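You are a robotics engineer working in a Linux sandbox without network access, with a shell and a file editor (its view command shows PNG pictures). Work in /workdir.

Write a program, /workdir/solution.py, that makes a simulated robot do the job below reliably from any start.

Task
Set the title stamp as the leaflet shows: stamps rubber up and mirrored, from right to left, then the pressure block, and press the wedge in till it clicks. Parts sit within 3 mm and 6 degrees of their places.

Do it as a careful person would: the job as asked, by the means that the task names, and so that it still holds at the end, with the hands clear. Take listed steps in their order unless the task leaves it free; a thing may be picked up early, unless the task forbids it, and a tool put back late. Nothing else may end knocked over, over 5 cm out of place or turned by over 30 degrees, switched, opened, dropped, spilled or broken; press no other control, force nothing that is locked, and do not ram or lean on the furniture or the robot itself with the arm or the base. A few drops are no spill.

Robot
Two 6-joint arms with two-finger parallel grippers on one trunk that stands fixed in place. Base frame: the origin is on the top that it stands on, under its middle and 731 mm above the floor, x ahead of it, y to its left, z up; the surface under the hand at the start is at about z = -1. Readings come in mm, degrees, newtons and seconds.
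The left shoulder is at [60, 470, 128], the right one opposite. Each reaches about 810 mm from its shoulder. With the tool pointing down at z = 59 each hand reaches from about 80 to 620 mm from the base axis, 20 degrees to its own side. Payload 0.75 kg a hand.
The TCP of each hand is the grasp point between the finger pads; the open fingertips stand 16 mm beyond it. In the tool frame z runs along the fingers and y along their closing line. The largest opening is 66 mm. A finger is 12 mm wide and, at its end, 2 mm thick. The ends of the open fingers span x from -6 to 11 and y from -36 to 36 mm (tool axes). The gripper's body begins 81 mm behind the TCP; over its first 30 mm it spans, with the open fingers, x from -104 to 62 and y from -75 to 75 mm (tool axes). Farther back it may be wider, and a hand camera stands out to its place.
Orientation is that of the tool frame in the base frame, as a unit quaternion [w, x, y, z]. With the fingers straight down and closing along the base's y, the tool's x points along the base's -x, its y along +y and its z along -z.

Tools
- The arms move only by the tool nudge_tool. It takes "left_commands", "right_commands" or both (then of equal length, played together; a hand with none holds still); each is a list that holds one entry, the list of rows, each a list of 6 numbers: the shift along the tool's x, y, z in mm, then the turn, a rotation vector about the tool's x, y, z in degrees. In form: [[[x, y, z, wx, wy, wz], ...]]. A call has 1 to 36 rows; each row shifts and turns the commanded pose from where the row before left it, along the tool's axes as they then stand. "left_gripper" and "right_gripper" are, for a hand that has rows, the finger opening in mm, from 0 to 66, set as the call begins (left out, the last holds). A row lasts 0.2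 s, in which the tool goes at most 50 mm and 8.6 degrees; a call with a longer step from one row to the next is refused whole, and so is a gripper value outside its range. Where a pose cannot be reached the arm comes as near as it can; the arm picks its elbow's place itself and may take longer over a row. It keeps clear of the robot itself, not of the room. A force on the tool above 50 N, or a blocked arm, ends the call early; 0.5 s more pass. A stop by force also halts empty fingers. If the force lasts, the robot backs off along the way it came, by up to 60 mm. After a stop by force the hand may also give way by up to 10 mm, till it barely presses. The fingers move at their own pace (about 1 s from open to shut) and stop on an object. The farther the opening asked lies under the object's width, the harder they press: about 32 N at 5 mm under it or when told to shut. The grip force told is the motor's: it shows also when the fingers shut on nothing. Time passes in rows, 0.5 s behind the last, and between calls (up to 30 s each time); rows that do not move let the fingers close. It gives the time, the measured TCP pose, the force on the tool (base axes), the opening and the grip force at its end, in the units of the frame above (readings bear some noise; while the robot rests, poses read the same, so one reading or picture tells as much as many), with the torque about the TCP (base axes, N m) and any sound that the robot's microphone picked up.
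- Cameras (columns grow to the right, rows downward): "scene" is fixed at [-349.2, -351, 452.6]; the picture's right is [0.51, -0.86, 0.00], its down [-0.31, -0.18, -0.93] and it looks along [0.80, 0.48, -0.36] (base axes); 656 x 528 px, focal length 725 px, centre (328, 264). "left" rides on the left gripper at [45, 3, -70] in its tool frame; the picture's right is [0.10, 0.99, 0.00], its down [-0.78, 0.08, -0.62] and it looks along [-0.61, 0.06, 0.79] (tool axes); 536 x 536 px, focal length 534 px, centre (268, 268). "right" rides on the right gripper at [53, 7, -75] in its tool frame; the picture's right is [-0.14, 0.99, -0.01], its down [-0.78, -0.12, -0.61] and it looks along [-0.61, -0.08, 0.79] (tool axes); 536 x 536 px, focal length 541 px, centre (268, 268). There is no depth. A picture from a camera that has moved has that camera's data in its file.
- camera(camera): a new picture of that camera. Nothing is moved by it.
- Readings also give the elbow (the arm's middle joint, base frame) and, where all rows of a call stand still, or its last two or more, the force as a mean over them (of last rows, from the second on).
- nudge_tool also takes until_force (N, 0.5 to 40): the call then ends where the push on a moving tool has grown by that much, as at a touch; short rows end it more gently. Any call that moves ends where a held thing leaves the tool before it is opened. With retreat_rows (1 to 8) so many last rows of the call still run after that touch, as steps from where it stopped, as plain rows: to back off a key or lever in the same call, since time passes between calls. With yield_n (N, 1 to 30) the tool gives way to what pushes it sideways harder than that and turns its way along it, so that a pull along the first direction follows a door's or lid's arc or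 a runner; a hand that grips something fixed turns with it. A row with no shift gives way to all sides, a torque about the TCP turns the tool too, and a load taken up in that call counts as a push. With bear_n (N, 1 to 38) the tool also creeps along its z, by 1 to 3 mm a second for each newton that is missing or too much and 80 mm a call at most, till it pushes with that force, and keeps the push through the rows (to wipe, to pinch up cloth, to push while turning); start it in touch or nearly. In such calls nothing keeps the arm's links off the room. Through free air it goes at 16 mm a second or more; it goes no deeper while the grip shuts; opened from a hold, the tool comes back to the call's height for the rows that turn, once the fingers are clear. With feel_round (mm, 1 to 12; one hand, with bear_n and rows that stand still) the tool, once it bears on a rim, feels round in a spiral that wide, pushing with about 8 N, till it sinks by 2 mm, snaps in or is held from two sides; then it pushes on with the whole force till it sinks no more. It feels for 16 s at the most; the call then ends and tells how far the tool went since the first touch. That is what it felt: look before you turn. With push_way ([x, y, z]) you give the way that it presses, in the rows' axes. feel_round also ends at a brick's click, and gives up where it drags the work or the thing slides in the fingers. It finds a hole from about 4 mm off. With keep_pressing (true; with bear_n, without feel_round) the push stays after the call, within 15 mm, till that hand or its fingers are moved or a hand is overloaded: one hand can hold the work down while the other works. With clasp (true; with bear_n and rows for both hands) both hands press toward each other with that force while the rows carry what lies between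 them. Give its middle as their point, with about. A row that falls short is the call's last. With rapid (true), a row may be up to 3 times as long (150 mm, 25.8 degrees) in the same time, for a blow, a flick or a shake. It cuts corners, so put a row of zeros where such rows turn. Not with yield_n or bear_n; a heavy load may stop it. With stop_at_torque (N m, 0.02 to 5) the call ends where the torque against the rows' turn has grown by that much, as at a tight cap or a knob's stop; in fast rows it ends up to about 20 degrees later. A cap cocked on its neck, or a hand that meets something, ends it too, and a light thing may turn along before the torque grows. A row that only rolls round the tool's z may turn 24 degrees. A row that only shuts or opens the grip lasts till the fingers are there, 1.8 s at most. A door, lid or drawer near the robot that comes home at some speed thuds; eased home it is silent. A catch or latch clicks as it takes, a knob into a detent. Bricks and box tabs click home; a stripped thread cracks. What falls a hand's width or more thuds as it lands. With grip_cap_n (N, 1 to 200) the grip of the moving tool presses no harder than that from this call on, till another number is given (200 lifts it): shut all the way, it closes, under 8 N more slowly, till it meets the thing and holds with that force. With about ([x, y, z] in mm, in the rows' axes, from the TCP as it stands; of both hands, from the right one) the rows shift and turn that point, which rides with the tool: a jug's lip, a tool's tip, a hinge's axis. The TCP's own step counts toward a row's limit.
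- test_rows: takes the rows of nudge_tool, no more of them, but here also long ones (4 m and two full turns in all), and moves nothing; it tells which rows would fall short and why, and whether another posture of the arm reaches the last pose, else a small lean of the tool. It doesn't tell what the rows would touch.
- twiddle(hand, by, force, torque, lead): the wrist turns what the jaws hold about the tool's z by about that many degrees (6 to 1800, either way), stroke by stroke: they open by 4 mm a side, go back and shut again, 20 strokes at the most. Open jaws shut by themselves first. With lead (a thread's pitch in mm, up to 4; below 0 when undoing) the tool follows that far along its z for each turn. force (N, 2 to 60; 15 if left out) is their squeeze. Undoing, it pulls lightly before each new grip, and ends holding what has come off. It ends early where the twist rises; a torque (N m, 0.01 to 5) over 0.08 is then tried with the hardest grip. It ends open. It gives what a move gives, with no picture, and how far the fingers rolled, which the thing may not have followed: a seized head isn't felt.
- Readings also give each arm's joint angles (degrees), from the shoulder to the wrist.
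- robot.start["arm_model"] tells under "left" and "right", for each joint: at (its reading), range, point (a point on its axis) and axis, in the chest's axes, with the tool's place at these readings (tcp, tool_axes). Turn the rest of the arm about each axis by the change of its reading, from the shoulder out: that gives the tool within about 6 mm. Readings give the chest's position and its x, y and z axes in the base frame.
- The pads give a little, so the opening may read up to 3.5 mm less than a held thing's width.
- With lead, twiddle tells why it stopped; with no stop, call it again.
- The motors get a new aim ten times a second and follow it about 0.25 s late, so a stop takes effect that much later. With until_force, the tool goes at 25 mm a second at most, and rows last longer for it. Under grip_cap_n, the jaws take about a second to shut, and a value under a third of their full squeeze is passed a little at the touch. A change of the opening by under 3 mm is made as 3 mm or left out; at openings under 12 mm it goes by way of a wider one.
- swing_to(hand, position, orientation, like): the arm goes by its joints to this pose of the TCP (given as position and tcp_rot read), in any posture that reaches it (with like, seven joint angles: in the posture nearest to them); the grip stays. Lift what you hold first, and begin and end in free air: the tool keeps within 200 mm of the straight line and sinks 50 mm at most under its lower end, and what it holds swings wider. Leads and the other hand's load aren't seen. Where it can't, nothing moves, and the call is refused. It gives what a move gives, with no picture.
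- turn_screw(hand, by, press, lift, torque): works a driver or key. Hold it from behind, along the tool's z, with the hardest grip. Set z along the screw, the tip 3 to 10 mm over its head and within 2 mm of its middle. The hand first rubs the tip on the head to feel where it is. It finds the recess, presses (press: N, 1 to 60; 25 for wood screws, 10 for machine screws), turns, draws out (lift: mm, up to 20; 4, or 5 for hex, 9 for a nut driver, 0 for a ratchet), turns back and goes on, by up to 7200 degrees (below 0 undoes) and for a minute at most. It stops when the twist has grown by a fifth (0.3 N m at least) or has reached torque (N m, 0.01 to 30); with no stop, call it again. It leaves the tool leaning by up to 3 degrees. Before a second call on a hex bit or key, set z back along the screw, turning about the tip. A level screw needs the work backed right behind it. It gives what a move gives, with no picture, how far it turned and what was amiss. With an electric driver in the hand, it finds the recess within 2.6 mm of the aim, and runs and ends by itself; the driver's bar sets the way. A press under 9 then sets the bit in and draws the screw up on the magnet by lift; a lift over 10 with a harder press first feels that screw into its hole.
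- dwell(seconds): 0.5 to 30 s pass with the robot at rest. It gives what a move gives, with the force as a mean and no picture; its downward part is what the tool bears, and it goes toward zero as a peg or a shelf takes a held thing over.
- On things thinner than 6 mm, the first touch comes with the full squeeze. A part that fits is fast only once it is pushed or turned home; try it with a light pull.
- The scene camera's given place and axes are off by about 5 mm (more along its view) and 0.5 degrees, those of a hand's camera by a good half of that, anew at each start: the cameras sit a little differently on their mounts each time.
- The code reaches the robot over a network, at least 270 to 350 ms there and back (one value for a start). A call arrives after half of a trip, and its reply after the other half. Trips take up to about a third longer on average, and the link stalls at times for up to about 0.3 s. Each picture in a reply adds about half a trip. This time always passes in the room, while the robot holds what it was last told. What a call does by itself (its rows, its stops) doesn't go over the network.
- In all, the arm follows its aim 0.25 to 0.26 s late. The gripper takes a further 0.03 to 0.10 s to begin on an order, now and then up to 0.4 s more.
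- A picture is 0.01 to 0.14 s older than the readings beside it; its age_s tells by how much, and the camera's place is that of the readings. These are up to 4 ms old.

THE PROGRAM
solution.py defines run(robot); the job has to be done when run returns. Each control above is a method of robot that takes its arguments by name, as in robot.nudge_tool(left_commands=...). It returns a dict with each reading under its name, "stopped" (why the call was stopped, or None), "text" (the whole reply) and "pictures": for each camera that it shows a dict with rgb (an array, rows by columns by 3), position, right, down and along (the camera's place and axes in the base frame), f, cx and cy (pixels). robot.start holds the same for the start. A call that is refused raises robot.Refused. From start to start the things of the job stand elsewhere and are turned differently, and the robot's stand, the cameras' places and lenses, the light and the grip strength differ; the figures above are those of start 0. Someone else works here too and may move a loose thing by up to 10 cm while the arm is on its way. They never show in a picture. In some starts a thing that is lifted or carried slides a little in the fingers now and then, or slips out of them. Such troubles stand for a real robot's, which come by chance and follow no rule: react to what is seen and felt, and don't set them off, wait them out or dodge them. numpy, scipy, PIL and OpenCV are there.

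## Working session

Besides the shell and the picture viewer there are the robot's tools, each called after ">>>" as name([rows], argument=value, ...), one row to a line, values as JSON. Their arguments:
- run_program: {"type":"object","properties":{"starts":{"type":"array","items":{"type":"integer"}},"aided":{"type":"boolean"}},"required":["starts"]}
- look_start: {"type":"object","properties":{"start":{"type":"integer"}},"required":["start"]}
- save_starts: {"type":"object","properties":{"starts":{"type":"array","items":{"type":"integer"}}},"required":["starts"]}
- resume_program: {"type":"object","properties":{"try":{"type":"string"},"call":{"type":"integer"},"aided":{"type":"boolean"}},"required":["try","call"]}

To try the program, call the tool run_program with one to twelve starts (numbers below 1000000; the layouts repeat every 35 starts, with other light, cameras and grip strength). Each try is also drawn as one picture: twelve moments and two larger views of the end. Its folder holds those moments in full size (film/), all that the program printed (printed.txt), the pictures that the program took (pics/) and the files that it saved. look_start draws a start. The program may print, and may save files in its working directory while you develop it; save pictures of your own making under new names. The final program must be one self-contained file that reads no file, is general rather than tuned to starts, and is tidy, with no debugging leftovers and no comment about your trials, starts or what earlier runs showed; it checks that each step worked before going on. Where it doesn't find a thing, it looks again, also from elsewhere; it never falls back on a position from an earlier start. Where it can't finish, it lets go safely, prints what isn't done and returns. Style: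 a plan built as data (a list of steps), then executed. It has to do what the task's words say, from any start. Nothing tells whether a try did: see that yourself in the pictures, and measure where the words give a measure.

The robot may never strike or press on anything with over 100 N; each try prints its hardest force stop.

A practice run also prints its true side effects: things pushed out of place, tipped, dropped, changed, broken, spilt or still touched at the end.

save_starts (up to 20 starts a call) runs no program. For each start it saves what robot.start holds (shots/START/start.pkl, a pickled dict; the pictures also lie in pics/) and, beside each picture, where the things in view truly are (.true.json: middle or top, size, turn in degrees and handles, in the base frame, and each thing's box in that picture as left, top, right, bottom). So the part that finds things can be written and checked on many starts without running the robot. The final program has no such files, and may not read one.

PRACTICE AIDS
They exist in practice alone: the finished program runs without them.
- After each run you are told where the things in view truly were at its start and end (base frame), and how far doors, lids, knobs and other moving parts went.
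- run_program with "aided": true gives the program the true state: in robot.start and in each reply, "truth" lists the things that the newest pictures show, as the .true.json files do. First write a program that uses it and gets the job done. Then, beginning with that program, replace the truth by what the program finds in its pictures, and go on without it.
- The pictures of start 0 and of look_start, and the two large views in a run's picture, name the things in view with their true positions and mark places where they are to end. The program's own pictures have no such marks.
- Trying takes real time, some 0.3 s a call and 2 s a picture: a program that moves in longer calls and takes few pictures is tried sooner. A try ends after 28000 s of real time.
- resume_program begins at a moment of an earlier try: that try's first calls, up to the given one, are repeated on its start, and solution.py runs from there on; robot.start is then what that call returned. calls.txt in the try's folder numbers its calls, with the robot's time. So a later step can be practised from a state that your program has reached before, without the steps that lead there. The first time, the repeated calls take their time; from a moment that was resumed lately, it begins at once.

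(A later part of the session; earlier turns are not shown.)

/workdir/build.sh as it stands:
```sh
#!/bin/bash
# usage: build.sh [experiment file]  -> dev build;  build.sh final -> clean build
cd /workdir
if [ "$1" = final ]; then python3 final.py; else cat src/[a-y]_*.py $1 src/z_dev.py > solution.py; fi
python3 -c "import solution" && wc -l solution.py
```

```bash
cd /workdir && cat src/a_head.py src/b_const.py src/e_parts.py src/d_edges.py
```

```text
import itertools
from dataclasses import dataclass
from functools import cached_property, lru_cache

import cv2
import numpy as np
from scipy.optimize import least_squares
from scipy.spatial.transform import Rotation

HANDS = ("left", "right")

# ------------------------------------------------------------------ rigid poses (4 x 4, mm, degrees)


def pose(rotation=None, position=(0, 0, 0)):
    out = np.eye(4)
    if rotation is not None:
        out[:3, :3] = rotation
    out[:3, 3] = position
    return out


def shift(x=0.0, y=0.0, z=0.0):
    return pose(None, (x, y, z))


def turn(x=0.0, y=0.0, z=0.0):
    """The pose that turns by this rotation vector."""
    return pose(cv2.Rodrigues(np.radians([float(x), float(y), float(z)]))[0])


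def inverse(T):
    return pose(T[:3, :3].T, -T[:3, :3].T @ T[:3, 3])


def apply(T, points):
    return np.asarray(points, float) @ T[:3, :3].T + T[:3, 3]


def turn_of(T):
    return Rotation.from_matrix(T[:3, :3]).as_rotvec(degrees=True)


def norm(v):
    return float(np.linalg.norm(v))


def apart(A, B):
    """Distance and angle between two poses."""
    return norm(A[:3, 3] - B[:3, 3]), norm(turn_of(inverse(A) @ B))


def blend(A, B, share):
    rotation = A @ turn(*share * turn_of(inverse(A) @ B))
    return pose(rotation[:3, :3], A[:3, 3] + share * (B[:3, 3] - A[:3, 3]))


def moved(T, step):
    """T shifted by step[:3] and turned about its own origin by step[3:], in the outer axes."""
    return pose((turn(*step[3:]) @ T)[:3, :3], T[:3, 3] + step[:3])


def step_between(A, B):
    return np.r_[B[:3, 3] - A[:3, 3], turn_of(B @ inverse(A))]

# ------------------------------------------------------------------ the things of the job
# The board's frame: origin on the board under the holder's middle, x along the holder to the right, z up.

GRID = 25.0
BOARD_MIDDLE = np.array([0.0, 30.0])
BOARD_HALF = np.array([390.0, 155.0])

TABLE_LEVEL = -18.0
HOLDER_HALF, HOLDER_TOP = np.array([119.5, 17.4]), 22.0
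CHANNEL_HALF, CHANNEL_FLOOR = np.array([111.5, 9.35]), 10.0

# ------------------------------------------------------------------ what the parts look like

STROKE = 2.4
OVAL = [(4.3 * np.cos(a), 5.5 * np.sin(a)) for a in np.linspace(0, 2 * np.pi, 25)]
HALF_HEART = [(0, 3.4), (1.5, 5.3), (3.5, 6), (5.5, 5.2), (6.7, 2.8), (5.8, 0), (0, -6.3)]
LETTERS = {
    "M": [[(-5, -5.5), (-5, 5.5), (0, -2), (5, 5.5), (5, -5.5)]],
    "O": [OVAL],
    "N": [[(-4, 5.5), (-4, -5.5), (4, 5.5), (4, -5.5)]],
    "T": [[(-4.6, 5.5), (4.6, 5.5)], [(0, 5.5), (0, -5.5)]],
    "H": [[(-4, 5.5), (-4, -5.5)], [(4, 5.5), (4, -5.5)], [(-4, 0), (4, 0)]],
    "F": [[(-4, 5.5), (3.5, 5.5), (3.5, -5.5)], [(3.5, 0), (-2.5, 0)]],
    "E": [[(-4, 5.5), (3.5, 5.5), (3.5, -5.5), (-4, -5.5)], [(3.5, 0), (-2.5, 0)]],
    "A": [[(-4.5, -5.5), (0, 5.5), (4.5, -5.5)], [(-2.8, -1.7), (2.8, -1.7)]],
    "Y": [[(-4.5, 5.5), (0, 0), (4.5, 5.5)], [(0, 0), (0, -5.5)]],
}
SIGNS = {
    "heart": HALF_HEART + [(-x, y) for x, y in HALF_HEART[::-1]],
    "star": [((3.1 if i % 2 else 7.2) * np.sin(i * np.pi / 5), (3.1 if i % 2 else 7.2) * np.cos(i * np.pi / 5))
             for i in range(10)],
}
# Hue (degrees, from red towards yellow) and usual saturation of each part's body against the grey board.
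COLOURS = {"M": (23, 0.65), "O": (51, 0.6), "N": (71, 0.55), "T": (149, 0.29), "H": (199, 0.4), "F": (-125, 0.35),
           "E": (-50, 0.26), "A": (45, 0.17), "Y": (0, 0), "heart": (14, 0.32), "star": (0, 0),
           "block": (58, 0.32), "wedge": (73, 0.7)}

GLYPHS = list(LETTERS) + list(SIGNS)
STAMP_HALF = np.array([9, 9, 14.75])
GLYPH_HEIGHT = 14.3


@lru_cache(None)
def glyph_bitmap(name):
    """The mirrored sign as it looks on the rubber: 20 x 20 mm at 10 pixels a mm, rows along +y."""
    bitmap = np.zeros((201, 201), np.uint8)
    lines = [np.round(np.multiply(line, 10) + 100).astype(np.int32) for line in LETTERS.get(name) or [SIGNS[name]]]
    if name in LETTERS:
        return cv2.polylines(bitmap, lines, False, 1, int(10 * STROKE))
    return cv2.fillPoly(bitmap, lines, 1)


def glyph_edges(name):
    """The raised sign's outline: at its foot where the camera sees its wall, else at its top."""
    edges = []
    for contour in cv2.findContours(glyph_bitmap(name), cv2.RETR_LIST, cv2.CHAIN_APPROX_NONE)[0]:
        corners = [np.r_[(p[0] - 100) / 10, GLYPH_HEIGHT] for p in cv2.approxPolyDP(contour, 1.2, True)]
        edges += [(a + rise * UP, b + rise * UP, np.cross(b - a, UP), UP, weights)
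                  for a, b in zip(corners, np.roll(corners, 1, 0)) if norm(a - b) > 1.2
                  for rise, weights in ((-0.5, (0, 0, 0, 0.7)), (0.5, (0, 0, 0.7, 0)))]
    return edges


FACE_SPOTS = np.array([(x, y) for x in np.arange(-7.5, 8, 0.5) for y in np.arange(-7.5, 8, 0.5) if np.hypot(x, y) < 8])


def standardised(values):
    values = values - values.mean(axis=-1, keepdims=True)
    return values / (np.linalg.norm(values, axis=-1, keepdims=True) + 1e-6)


@lru_cache(None)
def glyph_templates(step):
    """Lightness at FACE_SPOTS of every glyph, turned in steps of so many degrees: [glyph, turn, spot]."""
    spots = np.array([FACE_SPOTS @ turn(z=angle)[:2, :2] for angle in range(0, 360, step)]) * 10 + 100
    return standardised(np.array([sample(blur(1 - np.float32(glyph_bitmap(g)), 5), spots) for g in GLYPHS]))


def box_corners(half):
    return np.array(list(itertools.product((-1, 1), repeat=3))) * half


class Kind:
    """One sort of part. Its frame: origin in its middle, axes those of the holder when it is set."""

    def __init__(self, name):
        self.name, self.is_stamp = name, name in GLYPHS
        flat, on_edge, over = turn(y=90), turn(x=90), turn(x=180)
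        if self.is_stamp:
            self.half, self.grip_height = STAMP_HALF, 3.3
            foot, top, pad = rectangle(8.85, 8.85, -14.75), rectangle(8.85, 8.85, 12.3), rectangle(8.4, 8.4, 13.45)
            edges = (ring_edges(foot, -UP, CREASE) + post_edges(foot, top) + ring_edges(top, UP, FIRST_FACE)
                     + ring_edges(pad, UP, RIM))
            self.outlines = [(flat, 360), (over, 90), (np.eye(4), 90)]
        elif name == "block":
            self.half, self.grip_height = np.array([7.0, 9, 13]), 4.5
            edges = solid_edges(rectangle(6.8, 8.8, -12.8), rectangle(6.8, 8.8, 12.8))
            self.outlines = [(np.eye(4), 180), (flat, 180), (on_edge, 180)]
        else:
            self.half, self.grip_height = np.array([5.0, 9, 16]), 6.0
            edges = solid_edges(rectangle(3, 8.85, -15.8), rectangle(4.8, 8.85, -6.8), rectangle(4.8, 8.85, 15.8))
            self.outlines = [(flat, 360), (on_edge, 360), (np.eye(4), 180), (over, 180)]
        self.rough_wire = Wire(edges, piece=30)
        self.body_wire = Wire(edges)
        self.wire = Wire(edges + glyph_edges(name)) if self.is_stamp else self.body_wire
        self.twins = [np.eye(4)] + [turn(z=180)] * (name in ("O", "N", "H", "block", "wedge"))
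        faces = [n for n in np.vstack([np.eye(3), -np.eye(3)]) if not (self.is_stamp and n[2] > 0)]
        self.paint_normals = np.repeat(faces, 4, axis=0)
        self.paint_spots = self.half * [n + 0.62 * (a * np.roll(n, 1) + b * np.roll(n, 2))
                                        for n in faces for a in (-1, 1) for b in (-1, 1)]

    def resting(self, stance, x, y, yaw, level):
        """Its pose on a level surface."""
        return shift(x, y, level + np.abs(stance[2, :3]) @ self.half) @ turn(z=yaw) @ stance

    def likeness(self, tints):
        """How much each colour looks like its body's, 0 to 1."""
        hue, saturation = COLOURS[self.name]
        found = np.hypot(tints[..., 1], tints[..., 2])
        if not saturation:
            return np.exp(-(found / 0.08) ** 2)
        off = (np.degrees(np.arctan2(tints[..., 2], tints[..., 1])) - hue + 180) % 360 - 180
        ratio = np.log((found + 0.01) / saturation)
        return np.exp(-(off / (16 if 0 < hue < 90 else 28)) ** 4 - (ratio / 0.8) ** 4)


KINDS = {name: Kind(name) for name in COLOURS}
FILLERS = [KINDS["block"], KINDS["wedge"]]


@dataclass(eq=False)
class Part:
    """A part as it was seen. It is named once its glyph has been read, and guessed till seen from close by."""
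    kind: Kind
    pose: np.ndarray
    score: float = 1.0
    named: bool = False
    guessed: bool = False

    @property
    def place(self):
        return self.pose[:3, 3]

    @property
    def box(self):
        return self.pose, self.kind.half

    @property
    def corners(self):
        return apply(self.pose, box_corners(self.kind.half))

    @property
    def level(self):
        return self.corners[:, 2].min()

    @property
    def upright(self):
        return self.pose[2, 2] > 0.8


def holder_wire():
    mark = rectangle(5.1, 2.6, HOLDER_TOP) + [-106.4, -14.2, 0]
    return Wire(ring_edges(rectangle(*HOLDER_HALF, HOLDER_TOP), UP, (0, 1, 1, 0.7))
                + ring_edges(rectangle(*CHANNEL_HALF + 1.5, HOLDER_TOP), UP, (0, 0, 0.4, 0))
                + ring_edges(rectangle(*CHANNEL_HALF, HOLDER_TOP - 1.5), UP, (0, 0, 0.2, 0.4))
                + ring_edges(mark, UP, (0, 3, 3, 3)), piece=20)


HOLDER_WIRE = holder_wire()

# ------------------------------------------------------------------ fitting a thing's edges to pictures

# An edge's weight by which of its two faces the camera sees: neither, the first, the second, both.
CREASE, RIM, FIRST_FACE = (0, 1, 1, 0.3), (0, 1, 1, 0), (0, 1, 0, 1)
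UP = np.array([0.0, 0.0, 1.0])
ALONG_EDGE = np.linspace(0.1, 0.9, 7)[:, None]


class Wire:
    """Short straight edges, each with the normals of the two faces that meet there."""

    def __init__(self, edges, piece=10.0):
        rows = []
        for start, end, first, second, weights in edges:
            stops = np.linspace(start, end, int(np.ceil(norm(np.subtract(end, start)) / piece)) + 1)
            rows += [((a, b), (first, second), np.multiply(weights, norm(b - a))) for a, b in zip(stops, stops[1:])]
        self.ends, self.normals, self.weights = (np.array(column, float) for column in zip(*rows))

    def probes(self, view, poses, along=ALONG_EDGE, hidden=None):
        """For each pose and edge: pixels along it, its normal in the picture, its weight, and if it is in sight."""
        local = self.ends[:, :1] + along * (self.ends[:, 1:] - self.ends[:, :1])
        points = local @ poses[:, None, :3, :3].swapaxes(-1, -2) + poses[:, None, None, :3, 3]
        eyes = np.einsum("pi,pij->pj", view.eye[:3, 3] - poses[:, :3, 3], poses[:, :3, :3])
        facing = np.einsum("pei,efi->pef", eyes[:, None] - self.ends[:, 0], self.normals) > 0
        weights = self.weights[np.arange(len(local)), facing @ [1, 2]]
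        pixels = view.project(points)
        across = (pixels[:, :, -1] - pixels[:, :, 0])[..., ::-1] * [1, -1]
        across /= np.linalg.norm(across, axis=-1, keepdims=True) + 1e-9
        seen = sample(view.clear, pixels) > 0.99
        if hidden is not None:
            seen &= ~hidden(view.eye[:3, 3], points)
        return pixels, across, weights, seen


def rectangle(half_x, half_y, z):
    return np.array([[half_x, -half_y, z], [half_x, half_y, z], [-half_x, half_y, z], [-half_x, -half_y, z]], float)


SIDES = np.array([[1.0, 0, 0], [0, 1, 0], [-1, 0, 0], [0, -1, 0]])


def ring_edges(corners, cap, weights):
    return [(corners[i], corners[(i + 1) % 4], SIDES[i], cap, weights) for i in range(4)]


def post_edges(lower, upper):
    faces = [np.cross(lower[(i + 1) % 4] - lower[i], upper[i] - lower[i]) for i in range(4)]
    return [(lower[i], upper[i], faces[i - 1], faces[i], CREASE) for i in range(4)]


def solid_edges(*levels):
    """Edges of a solid given by its rectangular sections from the foot up."""
    edges = ring_edges(levels[0], -UP, CREASE) + ring_edges(levels[-1], UP, CREASE)
    return edges + [edge for pair in zip(levels, levels[1:]) for edge in post_edges(*pair)]


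def contrast_image(view, sigma):
    """The picture as lightness and two stressed colour differences, so that shadows count for less."""
    mix = np.array([[1 / 3, 1.3, 0.65], [1 / 3, -1.3, 0.65], [1 / 3, 0, -1.3]], np.float32)
    return blur(2 * np.sqrt(view.rgb / view.grey.astype(np.float32) + 0.02) @ mix, sigma)


def edge_scores(view, wire, poses, width, hidden=None):
    """How well the wire at each pose lies on edges of the picture (0 to 1), and the share of it in sight."""
    image = contrast_image(view, 0.6 * width)
    scores, shares = [], []
    for some in np.array_split(poses, len(poses) // 1500 + 1):
        pixels, across, weights, seen = wire.probes(view, some, ALONG_EDGE[::3 if len(poses) > 99 else 1], hidden)
        reach = width * across[:, :, None]
        step = (sample(image, pixels + reach) - sample(image, pixels - reach)) * seen[..., None]
        step = np.linalg.norm(step.sum(axis=2), axis=-1) / np.maximum(seen.sum(axis=2), 1)
        shown, whole = weights * seen.mean(axis=2), weights.sum(axis=1)
        scores.append((shown * step / (step + 0.15)).sum(axis=1) / (0.75 * shown.sum(axis=1) + 0.25 * whole))
        shares.append(shown.sum(axis=1) / whole)
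    return np.concatenate(scores), np.concatenate(shares)


def edge_offsets(view, image, wire, T, reach, hidden):
    """Where the picture's edges lie beside the wire's: (edge middles, normals, offsets in pixels, weights)."""
    pixels, across, weights, seen = (a[0] for a in wire.probes(view, T[None], hidden=hidden))
    offsets = np.arange(-np.ceil(reach) - 1.5, np.ceil(reach) + 2, 0.5)
    profile = sample(image, pixels[:, :, None] + offsets[:, None] * across[:, None, None])
    profile = (profile * seen[..., None, None]).sum(axis=1) / np.maximum(seen.sum(axis=1), 1)[:, None, None]
    slope, offsets = np.linalg.norm(profile[:, 4:] - profile[:, :-4], axis=-1), offsets[3:-3]
    before, here, after = slope[:, :-2], slope[:, 1:-1], slope[:, 2:]
    peaks = here * ((here > before) & (here >= after))
    best = np.arange(len(here)), np.argmax(np.sqrt(peaks) * np.exp(-(offsets / reach) ** 2), axis=1)
    found = offsets[best[1]] + 0.25 * (after - before)[best] / np.maximum((2 * here - before - after)[best], 1e-4)
    strength = peaks[best] ** 2 / (peaks[best] ** 2 + 0.06 ** 2)
    return across, np.where(strength > 0, found, 0.0), weights * seen.mean(axis=1) ** 2, strength


FLAT = np.eye(6)[[0, 1, 5]] * [[5], [5], [10]]


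def fit_wire(views, wire, T, freedom=FLAT, reaches=(2.0, 1.4, 1.0, 0.7, 0.7), hidden=None):
    """Moves pose T along the rows of freedom (each a likely step) onto the edges: (pose, share that fits)."""
    images = [contrast_image(view, 0.7) for view in views]
    middles = wire.ends.mean(axis=1)
    start, amounts, share = T, np.zeros(len(freedom)), 0.0
    for reach in reaches:
        normal, pull = np.eye(len(freedom)), -amounts
        fitting = shown = 0.0
        for view, image in zip(views, images):
            pixels = max(reach * view.focal / norm(T[:3, 3] - view.eye[:3, 3]), 1.8)
            across, offsets, weights, strength = edge_offsets(view, image, wire, T, pixels, hidden)
            here = view.project(apply(T, middles))
            jacobian = np.array([((view.project(apply(moved(T, 0.01 * way), middles)) - here) * across).sum(axis=1)
                                 for way in freedom]) / 0.01
            trust = weights * strength / (1 + (offsets / (0.5 * pixels)) ** 4)
            normal += (jacobian * trust / 8) @ jacobian.T
            pull = pull + jacobian @ (trust * offsets / 8)
            fitting, shown = fitting + trust.sum(), shown + weights.sum()
        amounts = amounts + np.linalg.solve(normal, pull)
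        T, share = moved(start, amounts @ freedom), fitting / max(shown, 1.0)
    return T, share
```

```bash
cd /workdir && cat src/j_plan.py src/h_room.py src/z_dev.py resume.py exp/r1.py; cat src/k_scout.py
```

```text
# ------------------------------------------------------------------ choosing grips

REGRIP_COST, FAILURE_COST = 2.5, 1.0


@dataclass
class Move:
    """One hand takes a part by a grip (the tool's pose in the part's frame) to its slot or to a stop on the way."""
    hand: Hand
    grip: np.ndarray
    goal: np.ndarray
    final: bool


@lru_cache(None)
def grips_of(kind):
    """All the grips of a kind, and what each costs: shallow ones hold less well."""
    options = list(itertools.product((0, 90, 180, 270), np.arange(-180, 180, 7.5), (0, 5)))
    grips = [shift(z=kind.grip_height) @ turn(z=side) @ DOWN @ turn(y=lean) @ shift(*-TIP) @ shift(z=-shallow)
             for side, lean, shallow in options]
    return np.array(grips), np.array(options)[:, 2] * 1.5


def grip_width(kind, grip):
    return 2 * kind.half[np.argmax(np.abs(grip[:3, 1]))]


def hovering(tools, height):
    """Poses so much higher from which the camera sees the fingertips' place: straight up, or back along the fingers."""
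    out = tools.copy()
    out[..., :3, 3] += height * np.where(tools[..., 2:3, 0] < 0, tools[..., :3, 2] / tools[..., 2:3, 2], UP)
    return out


def reach_costs(hand, tools, obstacles):
    """What it costs this hand to bring its tool down to each of these poses."""
    tilts = np.degrees(np.arccos(np.clip(-tools[..., 2, 2], -1, 1)))
    costs = np.where(tilts < 55, (tilts / 25) ** 2, np.inf)
    some = np.isfinite(costs)
    leeway = np.min([hand.arm.leeway(hand.arm.joints_for(shift(z=lift) @ tools[some])) for lift in (0, HOVER)], axis=0)
    costs[some] += np.where(leeway > 0, 1.5 * np.exp(-np.abs(leeway) / 5), np.inf)
    some = np.isfinite(costs)
    room = hand.clearance(tools[some], 25, obstacles)
    costs[some] += np.where(room > 0, 1.5 * np.exp(-np.abs(room) / 2), np.inf)
    costs[some] -= np.minimum(hand.clearance(tools[some], 25, OUTSKIRTS), 0) / 4
    return costs


def free_spots(hands, room, part):
    """Places on the board with room all round where the part can be put down to be taken anew."""
    spots = np.array([(x, y, 10) for x in range(-300, 301, 15) for y in range(-90, 141, 15)], float)
    space = distances(spots, HOLDER + [other.box for other in room.loose if other is not part])
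    spots, space = spots[space > 27], space[space > 27]
    ranges = [np.linalg.norm((spots - apply(hand.arm.base(), hand.arm.shoulder))[:, :2], axis=1) for hand in hands]
    chosen = []
    for effort in [np.maximum(*ranges)] * 3 + [np.abs(reach - 470) + np.abs(spots[:, 0]) / 3 for reach in ranges] * 2:
        fresh = np.all([np.linalg.norm(spots - spot, axis=1) > 50 for spot in chosen], axis=0)
        chosen.append(spots[np.argmin(np.where(fresh, effort - 2 * np.minimum(space, 50), np.inf))])
    return chosen


def plan_move(hands, room, part, slot, failures=()):
    """The first move of the cheapest chain of grips that brings the part into its slot, or None.

    A first grip costs more for each of the failed moves that it resembles."""
    kind, obstacles = part.kind, room.obstacles(but=part)
    grips, extras = grips_of(kind)

    def costs_at(places):
        return np.hstack([reach_costs(hand, np.array(places)[:, None] @ grips, obstacles) + extras / 2 for hand in hands])

    goals = [slot @ twin for twin in kind.twins]
    over_row = np.maximum(-(np.array(goals)[:, None] @ grips)[..., 0, 2], 0)
    setting = costs_at(goals) + np.tile(np.where(np.abs(grips[:, 1, 1]) > 0.9, 6 * over_row, np.inf), len(hands))
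    taking = costs_at([part.pose])
    for failed in failures:
        alike = np.exp(4 * (np.sum(grips[:, :3, :3] * failed.grip[:3, :3], axis=(1, 2)) - 3))
        taking += FAILURE_COST * np.hstack([alike * (hand is failed.hand) for hand in hands])
    totals = taking + np.where(part.named or not kind.is_stamp, setting, np.inf)
    if totals.min() > REGRIP_COST + taking.min() + setting.min():
        stances = [np.eye(4)] + ([] if part.upright else [turn(y=90) @ turn(z=roll) for roll in range(0, 360, 90)])
        stops = [kind.resting(stance, *spot[:2], yaw, 0.0)
                 for spot in free_spots(hands, room, part) for stance in stances for yaw in range(0, 360, 30)]
        stopping, onward = costs_at(stops), setting
        for _ in range(3):
            onward = np.vstack([setting, stopping + REGRIP_COST + (stopping + onward.min(axis=0)).min(axis=1)[:, None]])
        goals, totals = goals + stops, np.vstack([totals, taking + onward[len(setting):]])
    goal, best = np.unravel_index(totals.argmin(), totals.shape)
    if totals[goal, best] == np.inf:
        return None
    return Move(hands[best // len(grips)], grips[best % len(grips)], goals[goal], goal < len(setting))

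# ------------------------------------------------------------------ the gripper's shape and the room round it

TIP = np.array([3.8, 0.0, 16.4])
WIDE = 66.0
# Sections of a finger in the tool's frame: z, least and greatest x, inner and outer y beyond half the opening.
FINGER = np.array([[16.4, -1.5, 9, 0, 2], [0, -7.3, 14.8, 1.6, 10], [-20, -14.5, 21, 3.5, 16], [-50, -27, 32, 6.5, 26]])
# The rail, the camera and the motor's housing: middle and half size.
GRIPPER_BODY = [((0, 0, -98), (35, 75, 17)), ((50, 0, -73), (12, 14, 11)), ((-90, 0, -122), (25, 22, 23))]
# The trunk's foot, the trunk and the arms' feet, in the base frame.
ROBOT_BODY = [((0, 0), (60, 60, 110)), ((-45, 0), (70, 40, 600)), ((60, 470), (60, 60, 160)), ((60, -470), (60, 60, 160))]
LEAFLET = shift(0, 203, TABLE_LEVEL) @ turn(x=64)
SURFACES = [(shift(z=TABLE_LEVEL - 200), np.array([2000, 2000, 200])),
            (shift(*BOARD_MIDDLE, -50), np.r_[BOARD_HALF, 50])]
FENCES = [(np.eye(4), np.array([70, 28, 8])), (np.eye(4), np.array([130, 14, 8]))]
WALLS = [(shift(*side * (HOLDER_HALF + CHANNEL_HALF) / 2),
          np.r_[np.where(side, (HOLDER_HALF - CHANNEL_HALF) / 2, HOLDER_HALF), HOLDER_TOP]) for side in SIDES[:, :2]]
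HOLDER = FENCES + WALLS + [(np.eye(4), np.r_[HOLDER_HALF, CHANNEL_FLOOR])]
# The table to both sides of the board and before it, where other things may lie.
OUTSKIRTS = [(shift(*BOARD_MIDDLE + side * (BOARD_HALF + 535)), np.array([500, 500, 60])) for side in SIDES[[0, 2, 3], :2]]
LEAFLET_BOX = LEAFLET @ shift(0, 148, -20), np.array([290, 160, 28])


def finger_points(gap, heights=FINGER[:, 0]):
    """Corner points of both fingers at these heights: [finger, point]."""
    sections = np.array([np.interp(-np.array(heights), -FINGER[:, 0], column) for column in FINGER.T]).T
    one = np.array([(x, gap / 2 + y, z) for z, low, high, inner, outer in sections
                    for x, y in ((low, inner), (high, inner), (0.75 * low + 1, outer), (0.75 * high + 1, outer),
                                 (TIP[0], outer))])
    return np.array([one, one * [1, -1, 1]])


@lru_cache(None)
def gripper_points(gap):
    """Points on the gripper at this opening, and the room that each of them needs."""
    fingers = finger_points(gap, (16.4, 10, 2, -8, -20, -35, -50)).reshape(-1, 3)
    body = [middle + np.multiply(half, (x, y, z)) for middle, half in GRIPPER_BODY
            for x in (-1, 0, 1) for y in (-1, 0, 1) for z in (-1, 1) if z > 0 or x * y]
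    return np.vstack([fingers, body]), np.r_[0.5 + (TIP[2] - fingers[:, 2]) / 15, np.full(len(body), 6.0)]


def distances(points, boxes):
    """From each point to the nearest of these boxes; below zero inside one."""
    flat = np.float32(points).reshape(-1, 3).T
    nearest = np.full(flat.shape[1], 1000, np.float32)
    for T, half in boxes:
        back = np.float32(inverse(T))
        beyond = np.abs(back[:3, :3] @ flat + back[:3, 3:]) - np.float32(half)[:, None]
        nearest = np.minimum(nearest, beyond.max(axis=0))
    return nearest.reshape(np.shape(points)[:-1])


def spread_over(poses, points):
    """The points, given in the frame of each of these poses: [pose, point]."""
    return points @ poses[..., :3, :3].swapaxes(-1, -2) + poses[..., None, :3, 3]


class Room:
    """What is known to stand where, and whether the wedge has been heard to click."""

    def __init__(self):
        self.loose = []
        self.row = []
        self.clicked = False

    def fixtures(self):
        return SURFACES + HOLDER + [LEAFLET_BOX]

    def obstacles(self, but=None):
        return self.fixtures() + [part.box for part in self.loose + self.row if part is not but]

import pickle as _pickle, time as _time, io as _io
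np.set_printoptions(precision=2, suppress=True, linewidth=200)
_LOG = []
_TXT = []
_SNAPS = []
_print = print
def trace(*a): _TXT.append(' '.join(f'{x:.2f}' if isinstance(x, (float, np.floating)) else str(x) for x in a))
def print(*a): trace('!!', *a); _print(*a)
class _Rec:
    def __init__(s, robot): s._r = robot; s.start = robot.start; s.Refused = robot.Refused; s.n = globals().get('_CALL', 0); s.truth = None
    def __getattr__(s, name):
        def call(**kw):
            r = getattr(s._r, name)(**kw); s.n += 1
            if r.get('truth') is not None: s.truth = r['truth']
            odd = [l for l in r['text'].split('\n') if not l.startswith(('time', 'left_', 'right_', 'chest', 'left joints', 'right joints'))]
            if name != 'camera' and (odd or r['stopped']): trace('CALL', s.n, odd)
            _LOG.append(dict(kind=name, n=s.n, kw=kw, r={k: v for k, v in r.items() if k not in ('pictures', 'truth')}))
            return r
        return call
class _P(_pickle.Pickler):
    def persistent_id(s, o):
        if isinstance(o, _Rec): return ('robot', 0)
        if isinstance(o, Kind): return ('kind', o.name)
        if isinstance(o, type) and globals().get(o.__name__) is o and o.__module__ == __name__: return ('class', o.__name__)
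def _dumps(o):
    b = _io.BytesIO(); _P(b, 1).dump(o) if 0 else _P(b).dump(o); return b.getvalue()
def _loads(b, robot=None):
    u = _pickle.Unpickler(_io.BytesIO(b))
    u.persistent_load = lambda p: robot if p[0] == 'robot' else KINDS[p[1]] if p[0] == 'kind' else globals()[p[1]]
    return u.load()
def _snapped(name):
    f = getattr(Job, name)
    def g(self, *a):
        _SNAPS.append((self.hands[0].robot.n, name, _dumps((self, a)))); trace('SNAP', len(_SNAPS) - 1, _SNAPS[-1][0], name)
        return f(self, *a)
    setattr(Job, name, g)
for _n in ('set', 'press', 'insert', 'check'):
    if hasattr(Job, _n): _snapped(_n)
_refit = refit
def refit(views, part, freedom=FLAT, hidden=None):
    out = _refit(views, part, freedom, hidden)
    _LOG.append(dict(kind='refit', views=[v.n for v in views], eyes=[v.eye for v in views], name=part.kind.name, named=part.named, prior=part.pose, pose=out.pose, score=out.score, in_hand=freedom is IN_HAND, freedom=freedom, boxes=hidden and hidden.__closure__[0].cell_contents))
    return out
_snap = Hand.snap
def _snap2(self):
    v = _snap(self); v.n = self.robot.n
    _LOG.append(dict(kind='view', n=v.n, h=self.name, v=v.__dict__, q=self.q, gap=self.gap, tool=self.tool, mount=self.arm.mount(), truth=self.robot.truth, errors=self.arm.errors))
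    for e in [e for e in _LOG if 'v' in e][:-1]: _strip(e)
    return v
def _strip(e):
    v = e.pop('v'); e.update({k: v[k] for k in ('eye', 'on_grid', 'grey', 'focal', 'centre')})
Hand.snap = _snap2
_run = run
def run(robot):
    rec = _Rec(robot); t = _time.process_time()
    _LOG.clear(); _LOG.append(dict(kind='start', r={k: v for k, v in robot.start.items() if k != 'pictures'}))
    try: _run(rec)
    finally:
        for e in _LOG:
            if 'v' in e: _strip(e)
        _pickle.dump(_LOG, open('log.pkl', 'wb')); _pickle.dump(_SNAPS, open('snaps.pkl', 'wb')); print('cpu', round(_time.process_time() - t), 'calls', rec.n); open('trace.txt', 'w').write('\n'.join(_TXT) + '\n')
"""python3 resume.py RUN SNAPINDEX [exp file with def go(job,*args)] -> builds solution.py that restores the job; prints the call to resume at"""
import sys,pickle,base64,zlib,subprocess
n,name,b=pickle.load(open(f'runs/{sys.argv[1]}/snaps.pkl','rb'))[int(sys.argv[2])]
go=open(sys.argv[3]).read() if len(sys.argv)>3 else '''
def go(job, step):
    steps = make_plan('M O N T H heart O F star M E'.split())
    first = [i for i, s in enumerate(steps) if s.action == step.action and s.kind is step.kind and s.loose == step.loose][0]
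    carry_out(job, steps[first:])
'''
open('exp/_resume.py','w').write(f'''
import base64,zlib
_CALL={n}
{go}
def run(robot):
    job,args=_loads(zlib.decompress(base64.b64decode({base64.b64encode(zlib.compress(b))!r})),robot)
    go(job,*args)
''')
subprocess.run(['./build.sh','exp/_resume.py']);print('resume',sys.argv[1],'at call',n,name)
def go(job, hand, slot):
    def tr(tag):
        hand.snap(); T = hand.robot.truth; T = T['things'] if isinstance(T, dict) else T
        print(tag, [(t['centre'], t['tilt'], t['yaw']) for t in T if 'wedge' in t['name']], hand.load and turn_of(hand.tool @ hand.load.pose @ inverse(slot)).round(1))
    for name in ('push', 'set_fingers', 'travel'):
        def w(*a, f=getattr(hand, name), name=name):
            r = f(*a); tr(name); return r
        setattr(hand, name, w)
    tr('start')
    Job.insert.__closure__[0].cell_contents(job, hand, slot)
# ------------------------------------------------------------------ keeping track of the parts

SURVEY = [(side * x, y) for side in (1, -1) for x, y in ((60, -40), (190, -40), (320, -40), (320, 100), (190, 100), (60, 100))]
SURROUNDINGS = [(side * x, y) for side in (1, -1) for x, y in ((90, -160), (270, -160), (430, -60), (430, 120), (290, 220), (90, 190))]
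SEEN, SURE = 0.33, 0.42


class Scout:
    """Looks for parts with the hands' cameras and keeps the room up to date."""

    def __init__(self, hands, room):
        self.hands, self.room = hands, room

    def use(self, hand):
        """Sends the other hand to its rest."""
        for other in self.hands:
            if other is not hand and np.abs(other.q - other.rest)[:3].max() > 3:
                other.travel(other.rest)
        return hand

    def view_of(self, point, distance, slant=0.0, headings=range(0, 360, 15)):
        """A view of this point by whichever hand has it easier, or None."""
        point = np.array(point, float)
        costs = [hand.view_from(point, distance, slant, headings)[1] for hand in self.hands]
        hand = self.hands[np.argmin(costs)]
        return hand.look() if min(costs) < np.inf and self.use(hand).aim(point, distance, slant, headings) else None

    def views_of(self, point, distance, ways):
        """Slanted views of this point, looking about these ways."""
        views = [self.view_of(point, distance, 38, range(way - 30, way + 31, 15)) for way in ways]
        return [view for view in views if view]

    def forget(self, place):
        self.room.loose = [part for part in self.room.loose if norm(part.place - place) > 14]

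    def enter(self, part):
        """Notes a part, in place of whatever was thought to be there."""
        self.forget(part.place)
        self.room.loose.append(part)

    def note_stamps(self, view, level=0.0):
        in_row = hidden_by([part.box for part in self.room.row] + SURFACES)
        for part in standing_stamps(view, level):
            if rests(part) and not in_row(view.eye[:3, 3], part.place + GLYPH_HEIGHT * UP):
                self.enter(part)

    def note_others(self, view, kinds, level=0.0):
        """Notes parts of these kinds, however they lie, wherever the view shows something unexplained."""
        known = HOLDER + [LEAFLET_BOX] + [part.box for part in self.room.row + self.room.loose if part.named]
        for seed, tints in odd_patches(view, level, known):
            fits = [best_outline([view], kind, seed, level) for kind in kinds if kind.likeness(tints).mean() > 0.2]
            for part in fits:
                rivals = [other.score for other in self.room.loose if norm(other.place - part.place) < 20]
                if part.score > max(rivals + [SEEN]) and view.shows(part.corners).all() and rests(part):
                    trace("noted", part.kind.name, part.place, part.score)
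                    part.guessed = True
                    self.enter(part)

    def survey(self):
        views = [view for view in (self.view_of((x, y, 0), 300) for x, y in SURVEY) if view]
        for view in views:
            self.note_stamps(view)
        for view in views:
            self.note_others(view, FILLERS)

    def inspect(self, part):
        """Looks closely from three sides at a part known only by its outline, and keeps or drops it."""
        views = self.views_of(part.place, 150, (330, 90, 210))
        self.room.loose.remove(part)
        for view in views:
            self.note_stamps(view, part.level)
        if not views or any(other.named and norm(other.place - part.place) < 14 for other in self.room.loose):
            return
        hidden = hidden_by(self.room.obstacles())
        found = best_outline(views, part.kind, part.place, part.level, hidden)
        trace("inspected", found.kind.name, found.place, found.pose[:3, 2], found.score)
        if found.score > SURE:
            self.enter(found)

    def recall(self, kind):
        """The known parts of this kind, each made sure of."""
        while guesses := [part for part in self.room.loose if part.kind is kind and part.guessed]:
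            self.inspect(guesses[0])
        return [part for part in self.room.loose if part.kind is kind]

    def scan(self, place, kinds=(), slant=0.0):
        """Notes the stamps that stand round this place, and parts of these kinds however they lie."""
        view = self.view_of(np.r_[place[:2], 0], 300, slant)
        for level in (0.0, TABLE_LEVEL) if view else ():
            self.note_stamps(view, level)
            self.note_others(view, kinds, level)

    def find(self, kind, count, near):
        """The parts of this kind; till so many are known, it searches outward from a place."""
        places = [near] + sorted(SURVEY + SURROUNDINGS, key=lambda place: norm(place - near[:2]))
        for slant, place in itertools.product((0, 25), places):
            if len(self.recall(kind)) < count:
                self.scan(place, [kind], slant)
        return self.recall(kind)

    def read_title(self):
        for distance, x in itertools.product((260, 320, 220), (135, 185, 85, 235, 35, -35, -135)):
            view = self.view_of(apply(LEAFLET, (x, 50, 0)), distance, 50, range(60, 121, 15))
            title = view and read_leaflet(view)
            if title:
                return title
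        raise Trouble("the leaflet cannot be read")


def rests(part):
    """Whether the part can be as it is seen: on the board or the table, and not inside the holder."""
    core = apply(part.pose, box_corners(part.kind.half - 3))
    return abs(level_at(part.place) - part.level) < 1 and distances(core, HOLDER).min() > 0
```

```bash
cd /workdir && cat src/f_find.py | sed -n 1,180p; python3 resume.py 021_start41 25 exp/r1.py
```

```text
# ------------------------------------------------------------------ finding parts in a picture


def level_at(place):
    """Height of the surface under this place: the board's or the table's."""
    return 0.0 if np.all(np.abs(place[:2] - BOARD_MIDDLE) < BOARD_HALF + 2) else TABLE_LEVEL


def plane_cells(view, height, near=None):
    """Millimetre cells of a level plane, over what the view shows of the work area or round a near place."""
    places = view.on_plane(view.all_pixels()[::8, ::8], height).reshape(-1, 2)
    reach = 1.7 * (view.eye[2, 3] - height) + 60
    low = np.max([places.min(0), view.eye[:2, 3] - reach, BOARD_MIDDLE - BOARD_HALF - 130], axis=0)
    high = np.min([places.max(0), view.eye[:2, 3] + reach, BOARD_MIDDLE + BOARD_HALF + [130, 45]], axis=0)
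    if near is not None:
        low, high = np.maximum(low, near[:2] - 45), np.minimum(high, near[:2] + 45)
    spans = [np.arange(a, max(b, a + 2)) for a, b in zip(low, high)]
    return np.stack(np.meshgrid(*spans, [height], indexing="ij"), axis=-1)[:, :, 0]


def peaks_of(cells, strength, least, most):
    peaks = (strength > least) & (strength >= cv2.dilate(strength, np.ones((15, 15))))
    return cells[peaks][np.argsort(-strength[peaks])[:most]]


def paint_scores(view, kind, poses, hidden=None):
    """How well the colours on the faces in sight suit this kind, for each pose."""
    likeness = np.float32(kind.likeness(view.tints))
    points = kind.paint_spots @ poses[:, :3, :3].swapaxes(-1, -2) + poses[:, None, :3, 3]
    sight = view.eye[:3, 3] - points
    facing = (kind.paint_normals @ poses[:, :3, :3].swapaxes(-1, -2) * sight).sum(-1) / np.linalg.norm(sight, axis=-1)
    pixels = view.project(points)
    weights = np.maximum(facing - 0.15, 0) * sample(view.clear, pixels)
    if hidden is not None:
        weights *= ~hidden(view.eye[:3, 3], points)
    return ((weights * sample(likeness, pixels)).sum(axis=1) + 0.1) / (weights.sum(axis=1) + 0.2)


def read_face(view, T):
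    """Match of the rubber face at pose T with every glyph in each quarter turn: [glyph, turn]."""
    pixels = view.project(apply(T, np.c_[FACE_SPOTS, np.full(len(FACE_SPOTS), GLYPH_HEIGHT)]))
    seen = sample(view.clear, pixels) > 0.99
    eye = apply(inverse(T), view.eye[:3, 3])
    if seen.mean() < 0.8 or eye[2] - GLYPH_HEIGHT < 0.2 * norm(eye):
        return np.zeros((len(GLYPHS), 4))
    return standardised(glyph_templates(90)[..., seen]) @ standardised(sample(view.light, pixels)[seen])


def glyph_match(view, kind, T):
    """Match of the rubber face at pose T with this kind's glyph; 0 if another glyph or turn suits it better."""
    match = read_face(view, T)
    own = match[GLYPHS.index(kind.name), 0]
    return own if own > match.max() - 0.02 else 0.0


def standing_stamps(view, level, near=None):
    """Stamps that stand rubber up on this level, found and named by their dark glyphs."""
    cells = plane_cells(view, level + STAMP_HALF[2] + GLYPH_HEIGHT, near)
    light = sample(view.light, view.project(cells))
    ink = 1 - (light + 1) / (cv2.morphologyEx(light, cv2.MORPH_CLOSE, np.ones((13, 13))) + 1)
    inked = (blur(np.maximum(ink - 0.15, 0) * view.shows(cells), 4.0) > 0.04) & view.shows(cells)
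    face = np.pad(FACE_SPOTS, ((0, 0), (0, 1)))

    def matches(places, thinned):
        patches = sample(view.light, view.project(places[:, None] + face[::thinned]))
        return standardised(glyph_templates(10)[..., ::thinned]) @ standardised(patches).T

    strength = np.zeros(inked.shape, np.float32)
    strength[inked] = matches(cells[inked], 5).max(axis=(0, 1))
    found = []
    for seed in peaks_of(cells, strength, 0.65, 30):
        match = matches(seed[None], 1)[..., 0]
        likely = (match > match.max() - 0.07) & (match >= np.maximum(np.roll(match, 1, 1), np.roll(match, -1, 1)))
        fits = []
        for glyph, angle in np.argwhere(likely):
            kind = KINDS[GLYPHS[glyph]]
            T, share = fit_wire([view], kind.wire, kind.resting(np.eye(4), *seed[:2], 10 * angle, level))
            if glyph_match(view, kind, T) > 0.72 and share > 0.52 and paint_scores(view, kind, T[None])[0] > 0.25:
                fits.append(Part(kind, T, share + glyph_match(view, kind, T), named=True))
        found += sorted(fits, key=lambda part: part.score)[-1:]
    return found


def odd_patches(view, level, known, near=None):
    """Places that differ from the bare surface and that no known box explains, each with its colours."""
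    tints = view.tints
    board = view.covers(shift(*BOARD_MIDDLE, level / 2), np.r_[BOARD_HALF, 0.1 - level / 2])
    free = (view.clear > 0) & (board if level == 0 else ~grown(board, 5))
    for T, half in known:
        free &= ~view.covers(T, half + 1.5)
    if free.sum() < 500:
        return []
    ground = np.median(tints[free], axis=0)
    colour = np.hypot(tints[..., 1] - ground[1], tints[..., 2] - ground[2]) / 0.15
    detail = np.abs(tints[..., 0] - blur(tints[..., 0], 6.0)) / 0.1
    odd = np.maximum(np.clip(colour - 0.4, 0, 1) * free, np.clip(detail - 0.5, 0, 1) * ~grown(~free, 17))
    cells = plane_cells(view, level + 10, near)
    patches = []
    for seed in peaks_of(cells, blur(sample(np.float32(odd), view.project(cells)), 7.0), 0.15, 6):
        spots = view.project(seed + np.pad(FACE_SPOTS[::3], ((0, 0), (0, 1))))
        patches.append((seed, sample(tints, spots)))
    return patches


def outline_score(views, kind, T, hidden=None):
    """How well a part at this pose explains the views, by edges and colour."""
    edges, shares = np.array([edge_scores(view, kind.body_wire, T[None], 1.5, hidden) for view in views])[..., 0].T
    paints = np.array([paint_scores(view, kind, T[None], hidden)[0] for view in views])
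    return float(np.average(edges * (0.4 + 0.6 * paints), weights=shares + 1e-6))


def rough_scores(views, kind, poses, hidden=None):
    widths = [max(2.0, 1.2 * view.focal / norm(poses[0, :3, 3] - view.eye[:3, 3])) for view in views]
    return sum(edge_scores(view, kind.rough_wire, poses, width, hidden)[0] for view, width in zip(views, widths))


def best_outline(views, kind, seed, level, hidden=None):
    """The part of this kind, resting on this level near the seed, that suits the views best."""
    nudges = np.array([shift(x, y) for x in np.arange(-10, 11, 2.0) for y in np.arange(-10, 11, 2.0)])
    fits = []
    for stance, span in kind.outlines:
        middle = views[0].on_plane(views[0].project(seed), kind.resting(stance, 0, 0, 0, level)[2, 3])
        poses = np.array([kind.resting(stance, *middle, yaw, level) for yaw in range(0, span, 10)])
        poses = (nudges[:, None] @ poses).reshape(-1, 4, 4)
        paint = np.mean([paint_scores(view, kind, poses) for view in views], axis=0)
        likely = paint >= np.percentile(paint, 70)
        rough = poses[likely][np.argmax(rough_scores(views, kind, poses[likely], hidden) * (0.4 + 0.6 * paint[likely]))]
        for way in (0, 180)[:1 + (span == 360)]:
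            T = fit_wire(views, kind.body_wire, moved(rough, np.r_[0, 0, 0, 0, 0, way]), hidden=hidden)[0]
            fits.append(Part(kind, T, outline_score(views, kind, T, hidden)))
    return max(fits, key=lambda part: part.score)


def refit(views, part, freedom=FLAT, hidden=None):
    """The part as the views show it, sought along the rows of freedom; its score is the share of edges that fit.

    It stays close to where it was unless a pose farther off fits clearly better."""
    kind = part.kind
    steps = np.array(list(itertools.product(np.linspace(-1.5, 1.5, 11), repeat=3))) @ freedom[:3]
    poses = np.array([moved(part.pose, step) for step in steps])
    wire = kind.wire if part.named else kind.body_wire
    rough = poses[np.argmax(rough_scores(views, kind, poses, hidden))]
    fits = [fit_wire(views, wire, start, ways, hidden=hidden)
            for start, ways in ((part.pose, freedom / 16), (part.pose, freedom), (rough, freedom))]
    strays = np.array([norm(step_between(part.pose, T) @ np.linalg.pinv(freedom)) for T, _ in fits])
    T, share = fits[np.argmax([share for _, share in fits] - 0.17 * np.sqrt(strays))]
    in_sight = max(edge_scores(view, wire, T[None], 1.5, hidden)[1][0] for view in views)
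    trace("    refit", [view.n for view in views], kind.name, step_between(part.pose, T), share, "of", *[fit[1] for fit in fits], "seen", in_sight, "paint", paint_scores(views[0], kind, T[None], hidden)[0], "glyph", glyph_match(views[0], kind, T) if part.named else "-")
    return Part(kind, T, share if in_sight > 0.2 else 0.0, part.named)


def hidden_by(boxes):
    """A test of which points these boxes hide from an eye."""
    return lambda eye, points: np.any([behind_box(eye, points, T, half - 0.6) for T, half in boxes], axis=0)


def read_leaflet(view):
    """The stamps' names from right to left in the leaflet's drawing of the holder from above, or None."""
    sheet = np.stack(np.meshgrid(np.arange(-320, 320, 0.4), np.arange(0, 300, 0.4), [0.0]), axis=-1)[:, :, 0]
    pixels = np.float32(view.project(apply(LEAFLET, sheet)))
    light = sample(view.light, pixels)
    dark = (light < 0.6 * cv2.morphologyEx(light, cv2.MORPH_CLOSE, np.ones((65, 5)))) & (sample(view.clear, pixels) > 0)
    for outline in cv2.findContours(np.uint8(dark), cv2.RETR_LIST, cv2.CHAIN_APPROX_NONE)[0]:
        short, long = sorted(cv2.minAreaRect(outline)[1])
        if short < 25 or not 5.5 < long / short < 8:
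            continue
        corners = rectangle(*HOLDER_HALF, 0)[:, :2]
        drawn = outline[np.argmax(outline[:, 0] @ np.sign(corners).T, axis=0)]
        warp = cv2.getPerspectiveTransform(np.float32(corners), np.float32(drawn))
        nudges = np.array(list(itertools.product(np.arange(-2, 2.1, 0.5), repeat=2)))
        spots = np.vstack([size * FACE_SPOTS + nudges[:, None] for size in (0.92, 1.0)])
        matches = []
        for x in np.arange(CHANNEL_HALF[0] - 9, 24 - CHANNEL_HALF[0], -18):
            where = cv2.perspectiveTransform(spots + [x, 0], warp)
            matches.append((glyph_templates(90)[:, 0] @ standardised(sample(light, where)).T).max(axis=1))
        trace("leaflet", drawn[0] * 0.4 - [320, 0], np.max(matches, axis=1), np.diff(np.sort(matches, axis=1))[:, -1])
        if np.max(matches, axis=1).min() > 0.8:
            return [GLYPHS[index] for index in np.argmax(matches, axis=1)]
    return None

1762 solution.py
resume 021_start41 at call 384 insert
```

>>> resume_program(try="021_start41", call=384, aided=true)

```text
start 41: the program ran to its end; ended at 852 s after 27 calls; force stops 0; side effects: none; picture: runs/022_start41/film.png
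truly, at the start (base frame, mm): letter stamp middle [351.0, 236.0, 25.0], turned 28.0 degrees; letter stamp middle [277.0, -249.0, 25.0], turned -108.0 degrees; letter stamp middle [257.0, 137.0, 25.0], turned -57.0 degrees; letter stamp middle [349.0, -309.0, 25.0], turned -23.0 degrees; heart stamp middle [233.0, -209.0, 25.0], turned -128.0 degrees; letter stamp middle [353.0, 201.0, 25.0], turned 126.0 degrees; letter stamp middle [210.0, -269.0, 25.0], turned 10.0 degrees; star stamp middle [385.0, 45.0, 25.0], turned 176.0 degrees; letter stamp middle [317.0, -195.0, 25.0], turned -27.0 degrees; letter stamp middle [281.0, 264.0, 25.0], turned -37.0 degrees; pressure block middle [448.0, 20.0, 23.0], turned 105.0 degrees; locking wedge middle [452.0, -169.0, 15.0], turned 24.0 degrees; spare peg middle [354.0, -221.0, 25.0], turned -102.0 degrees; stamp holder middle [305.0, 18.0, 21.0], turned -89.0 degrees; setting board middle [335.0, 19.0, 6.0], turned -89.0 degrees; title stamp leaflet middle [605.0, 23.0, 125.0], turned -89.0 degrees
truly, at the end (base frame, mm): letter stamp middle [305.0, 77.0, 35.0], turned -89.0 degrees; letter stamp middle [306.0, -67.0, 35.0], turned -89.0 degrees; letter stamp middle [307.0, -49.0, 35.0], turned -89.0 degrees; letter stamp middle [306.0, -31.0, 35.0], turned -89.0 degrees; letter stamp middle [306.0, -13.0, 35.0], turned 91.0 degrees; heart stamp middle [305.0, 5.0, 35.0], turned -89.0 degrees; letter stamp middle [306.0, 23.0, 35.0], turned 91.0 degrees; letter stamp middle [305.0, 41.0, 35.0], turned -89.0 degrees; star stamp middle [305.0, 59.0, 35.0], turned -89.0 degrees; letter stamp middle [307.0, -85.0, 35.0], turned -89.0 degrees; letter stamp middle [304.0, 95.0, 35.0], turned -89.0 degrees; pressure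 block middle [304.0, 111.0, 33.0], turned 91.0 degrees; locking wedge middle [304.0, 124.0, 38.0], turned 90.0 degrees; stamp holder middle [305.0, 18.0, 21.0], turned -89.0 degrees; setting board middle [335.0, 19.0, 6.0], turned -89.0 degrees; spare peg middle [275.0, 318.0, 25.0], turned -97.0 degrees
start [([217.0, 2.0, 52.0], 90, -125.0)] [-69.4  69.1  69.8]
travel [([305.0, 126.0, 76.0], 4, 91.0)] [-0.   0.   0.1]
push [([305.0, 127.0, 71.0], 4, 91.0)] [0.2 0.1 0.3]
push [([304.0, 127.0, 54.0], 4, 91.0)] [ 0.1 -0.  -0.1]
push [([303.0, 126.0, 51.0], 2, 91.0)] [-0.1  0.3  0.1]
push [([303.0, 124.0, 52.0], 2, 91.0)] [ 0.1 -0.1 -0. ]
push [([304.0, 124.0, 51.0], 2, 91.0)] [-0.2  0.1  0.1]
push [([304.0, 124.0, 51.0], 2, 91.0)] [-0.1  0.3  0. ]
push [([305.0, 122.0, 54.0], 1, 91.0)] [ 0.4 -0.4  0. ]
push [([303.0, 123.0, 52.0], 2, 91.0)] [0.1 0.  0.1]
push [([304.0, 123.0, 38.0], 2, 91.0)] [-0.1 -0.2 -0. ]
set_fingers [([304.0, 124.0, 38.0], 0, 90.0)] [-0.3  0.2 -0.1]
push [([304.0, 124.0, 38.0], 0, 90.0)] None
cpu 1 calls 411
```

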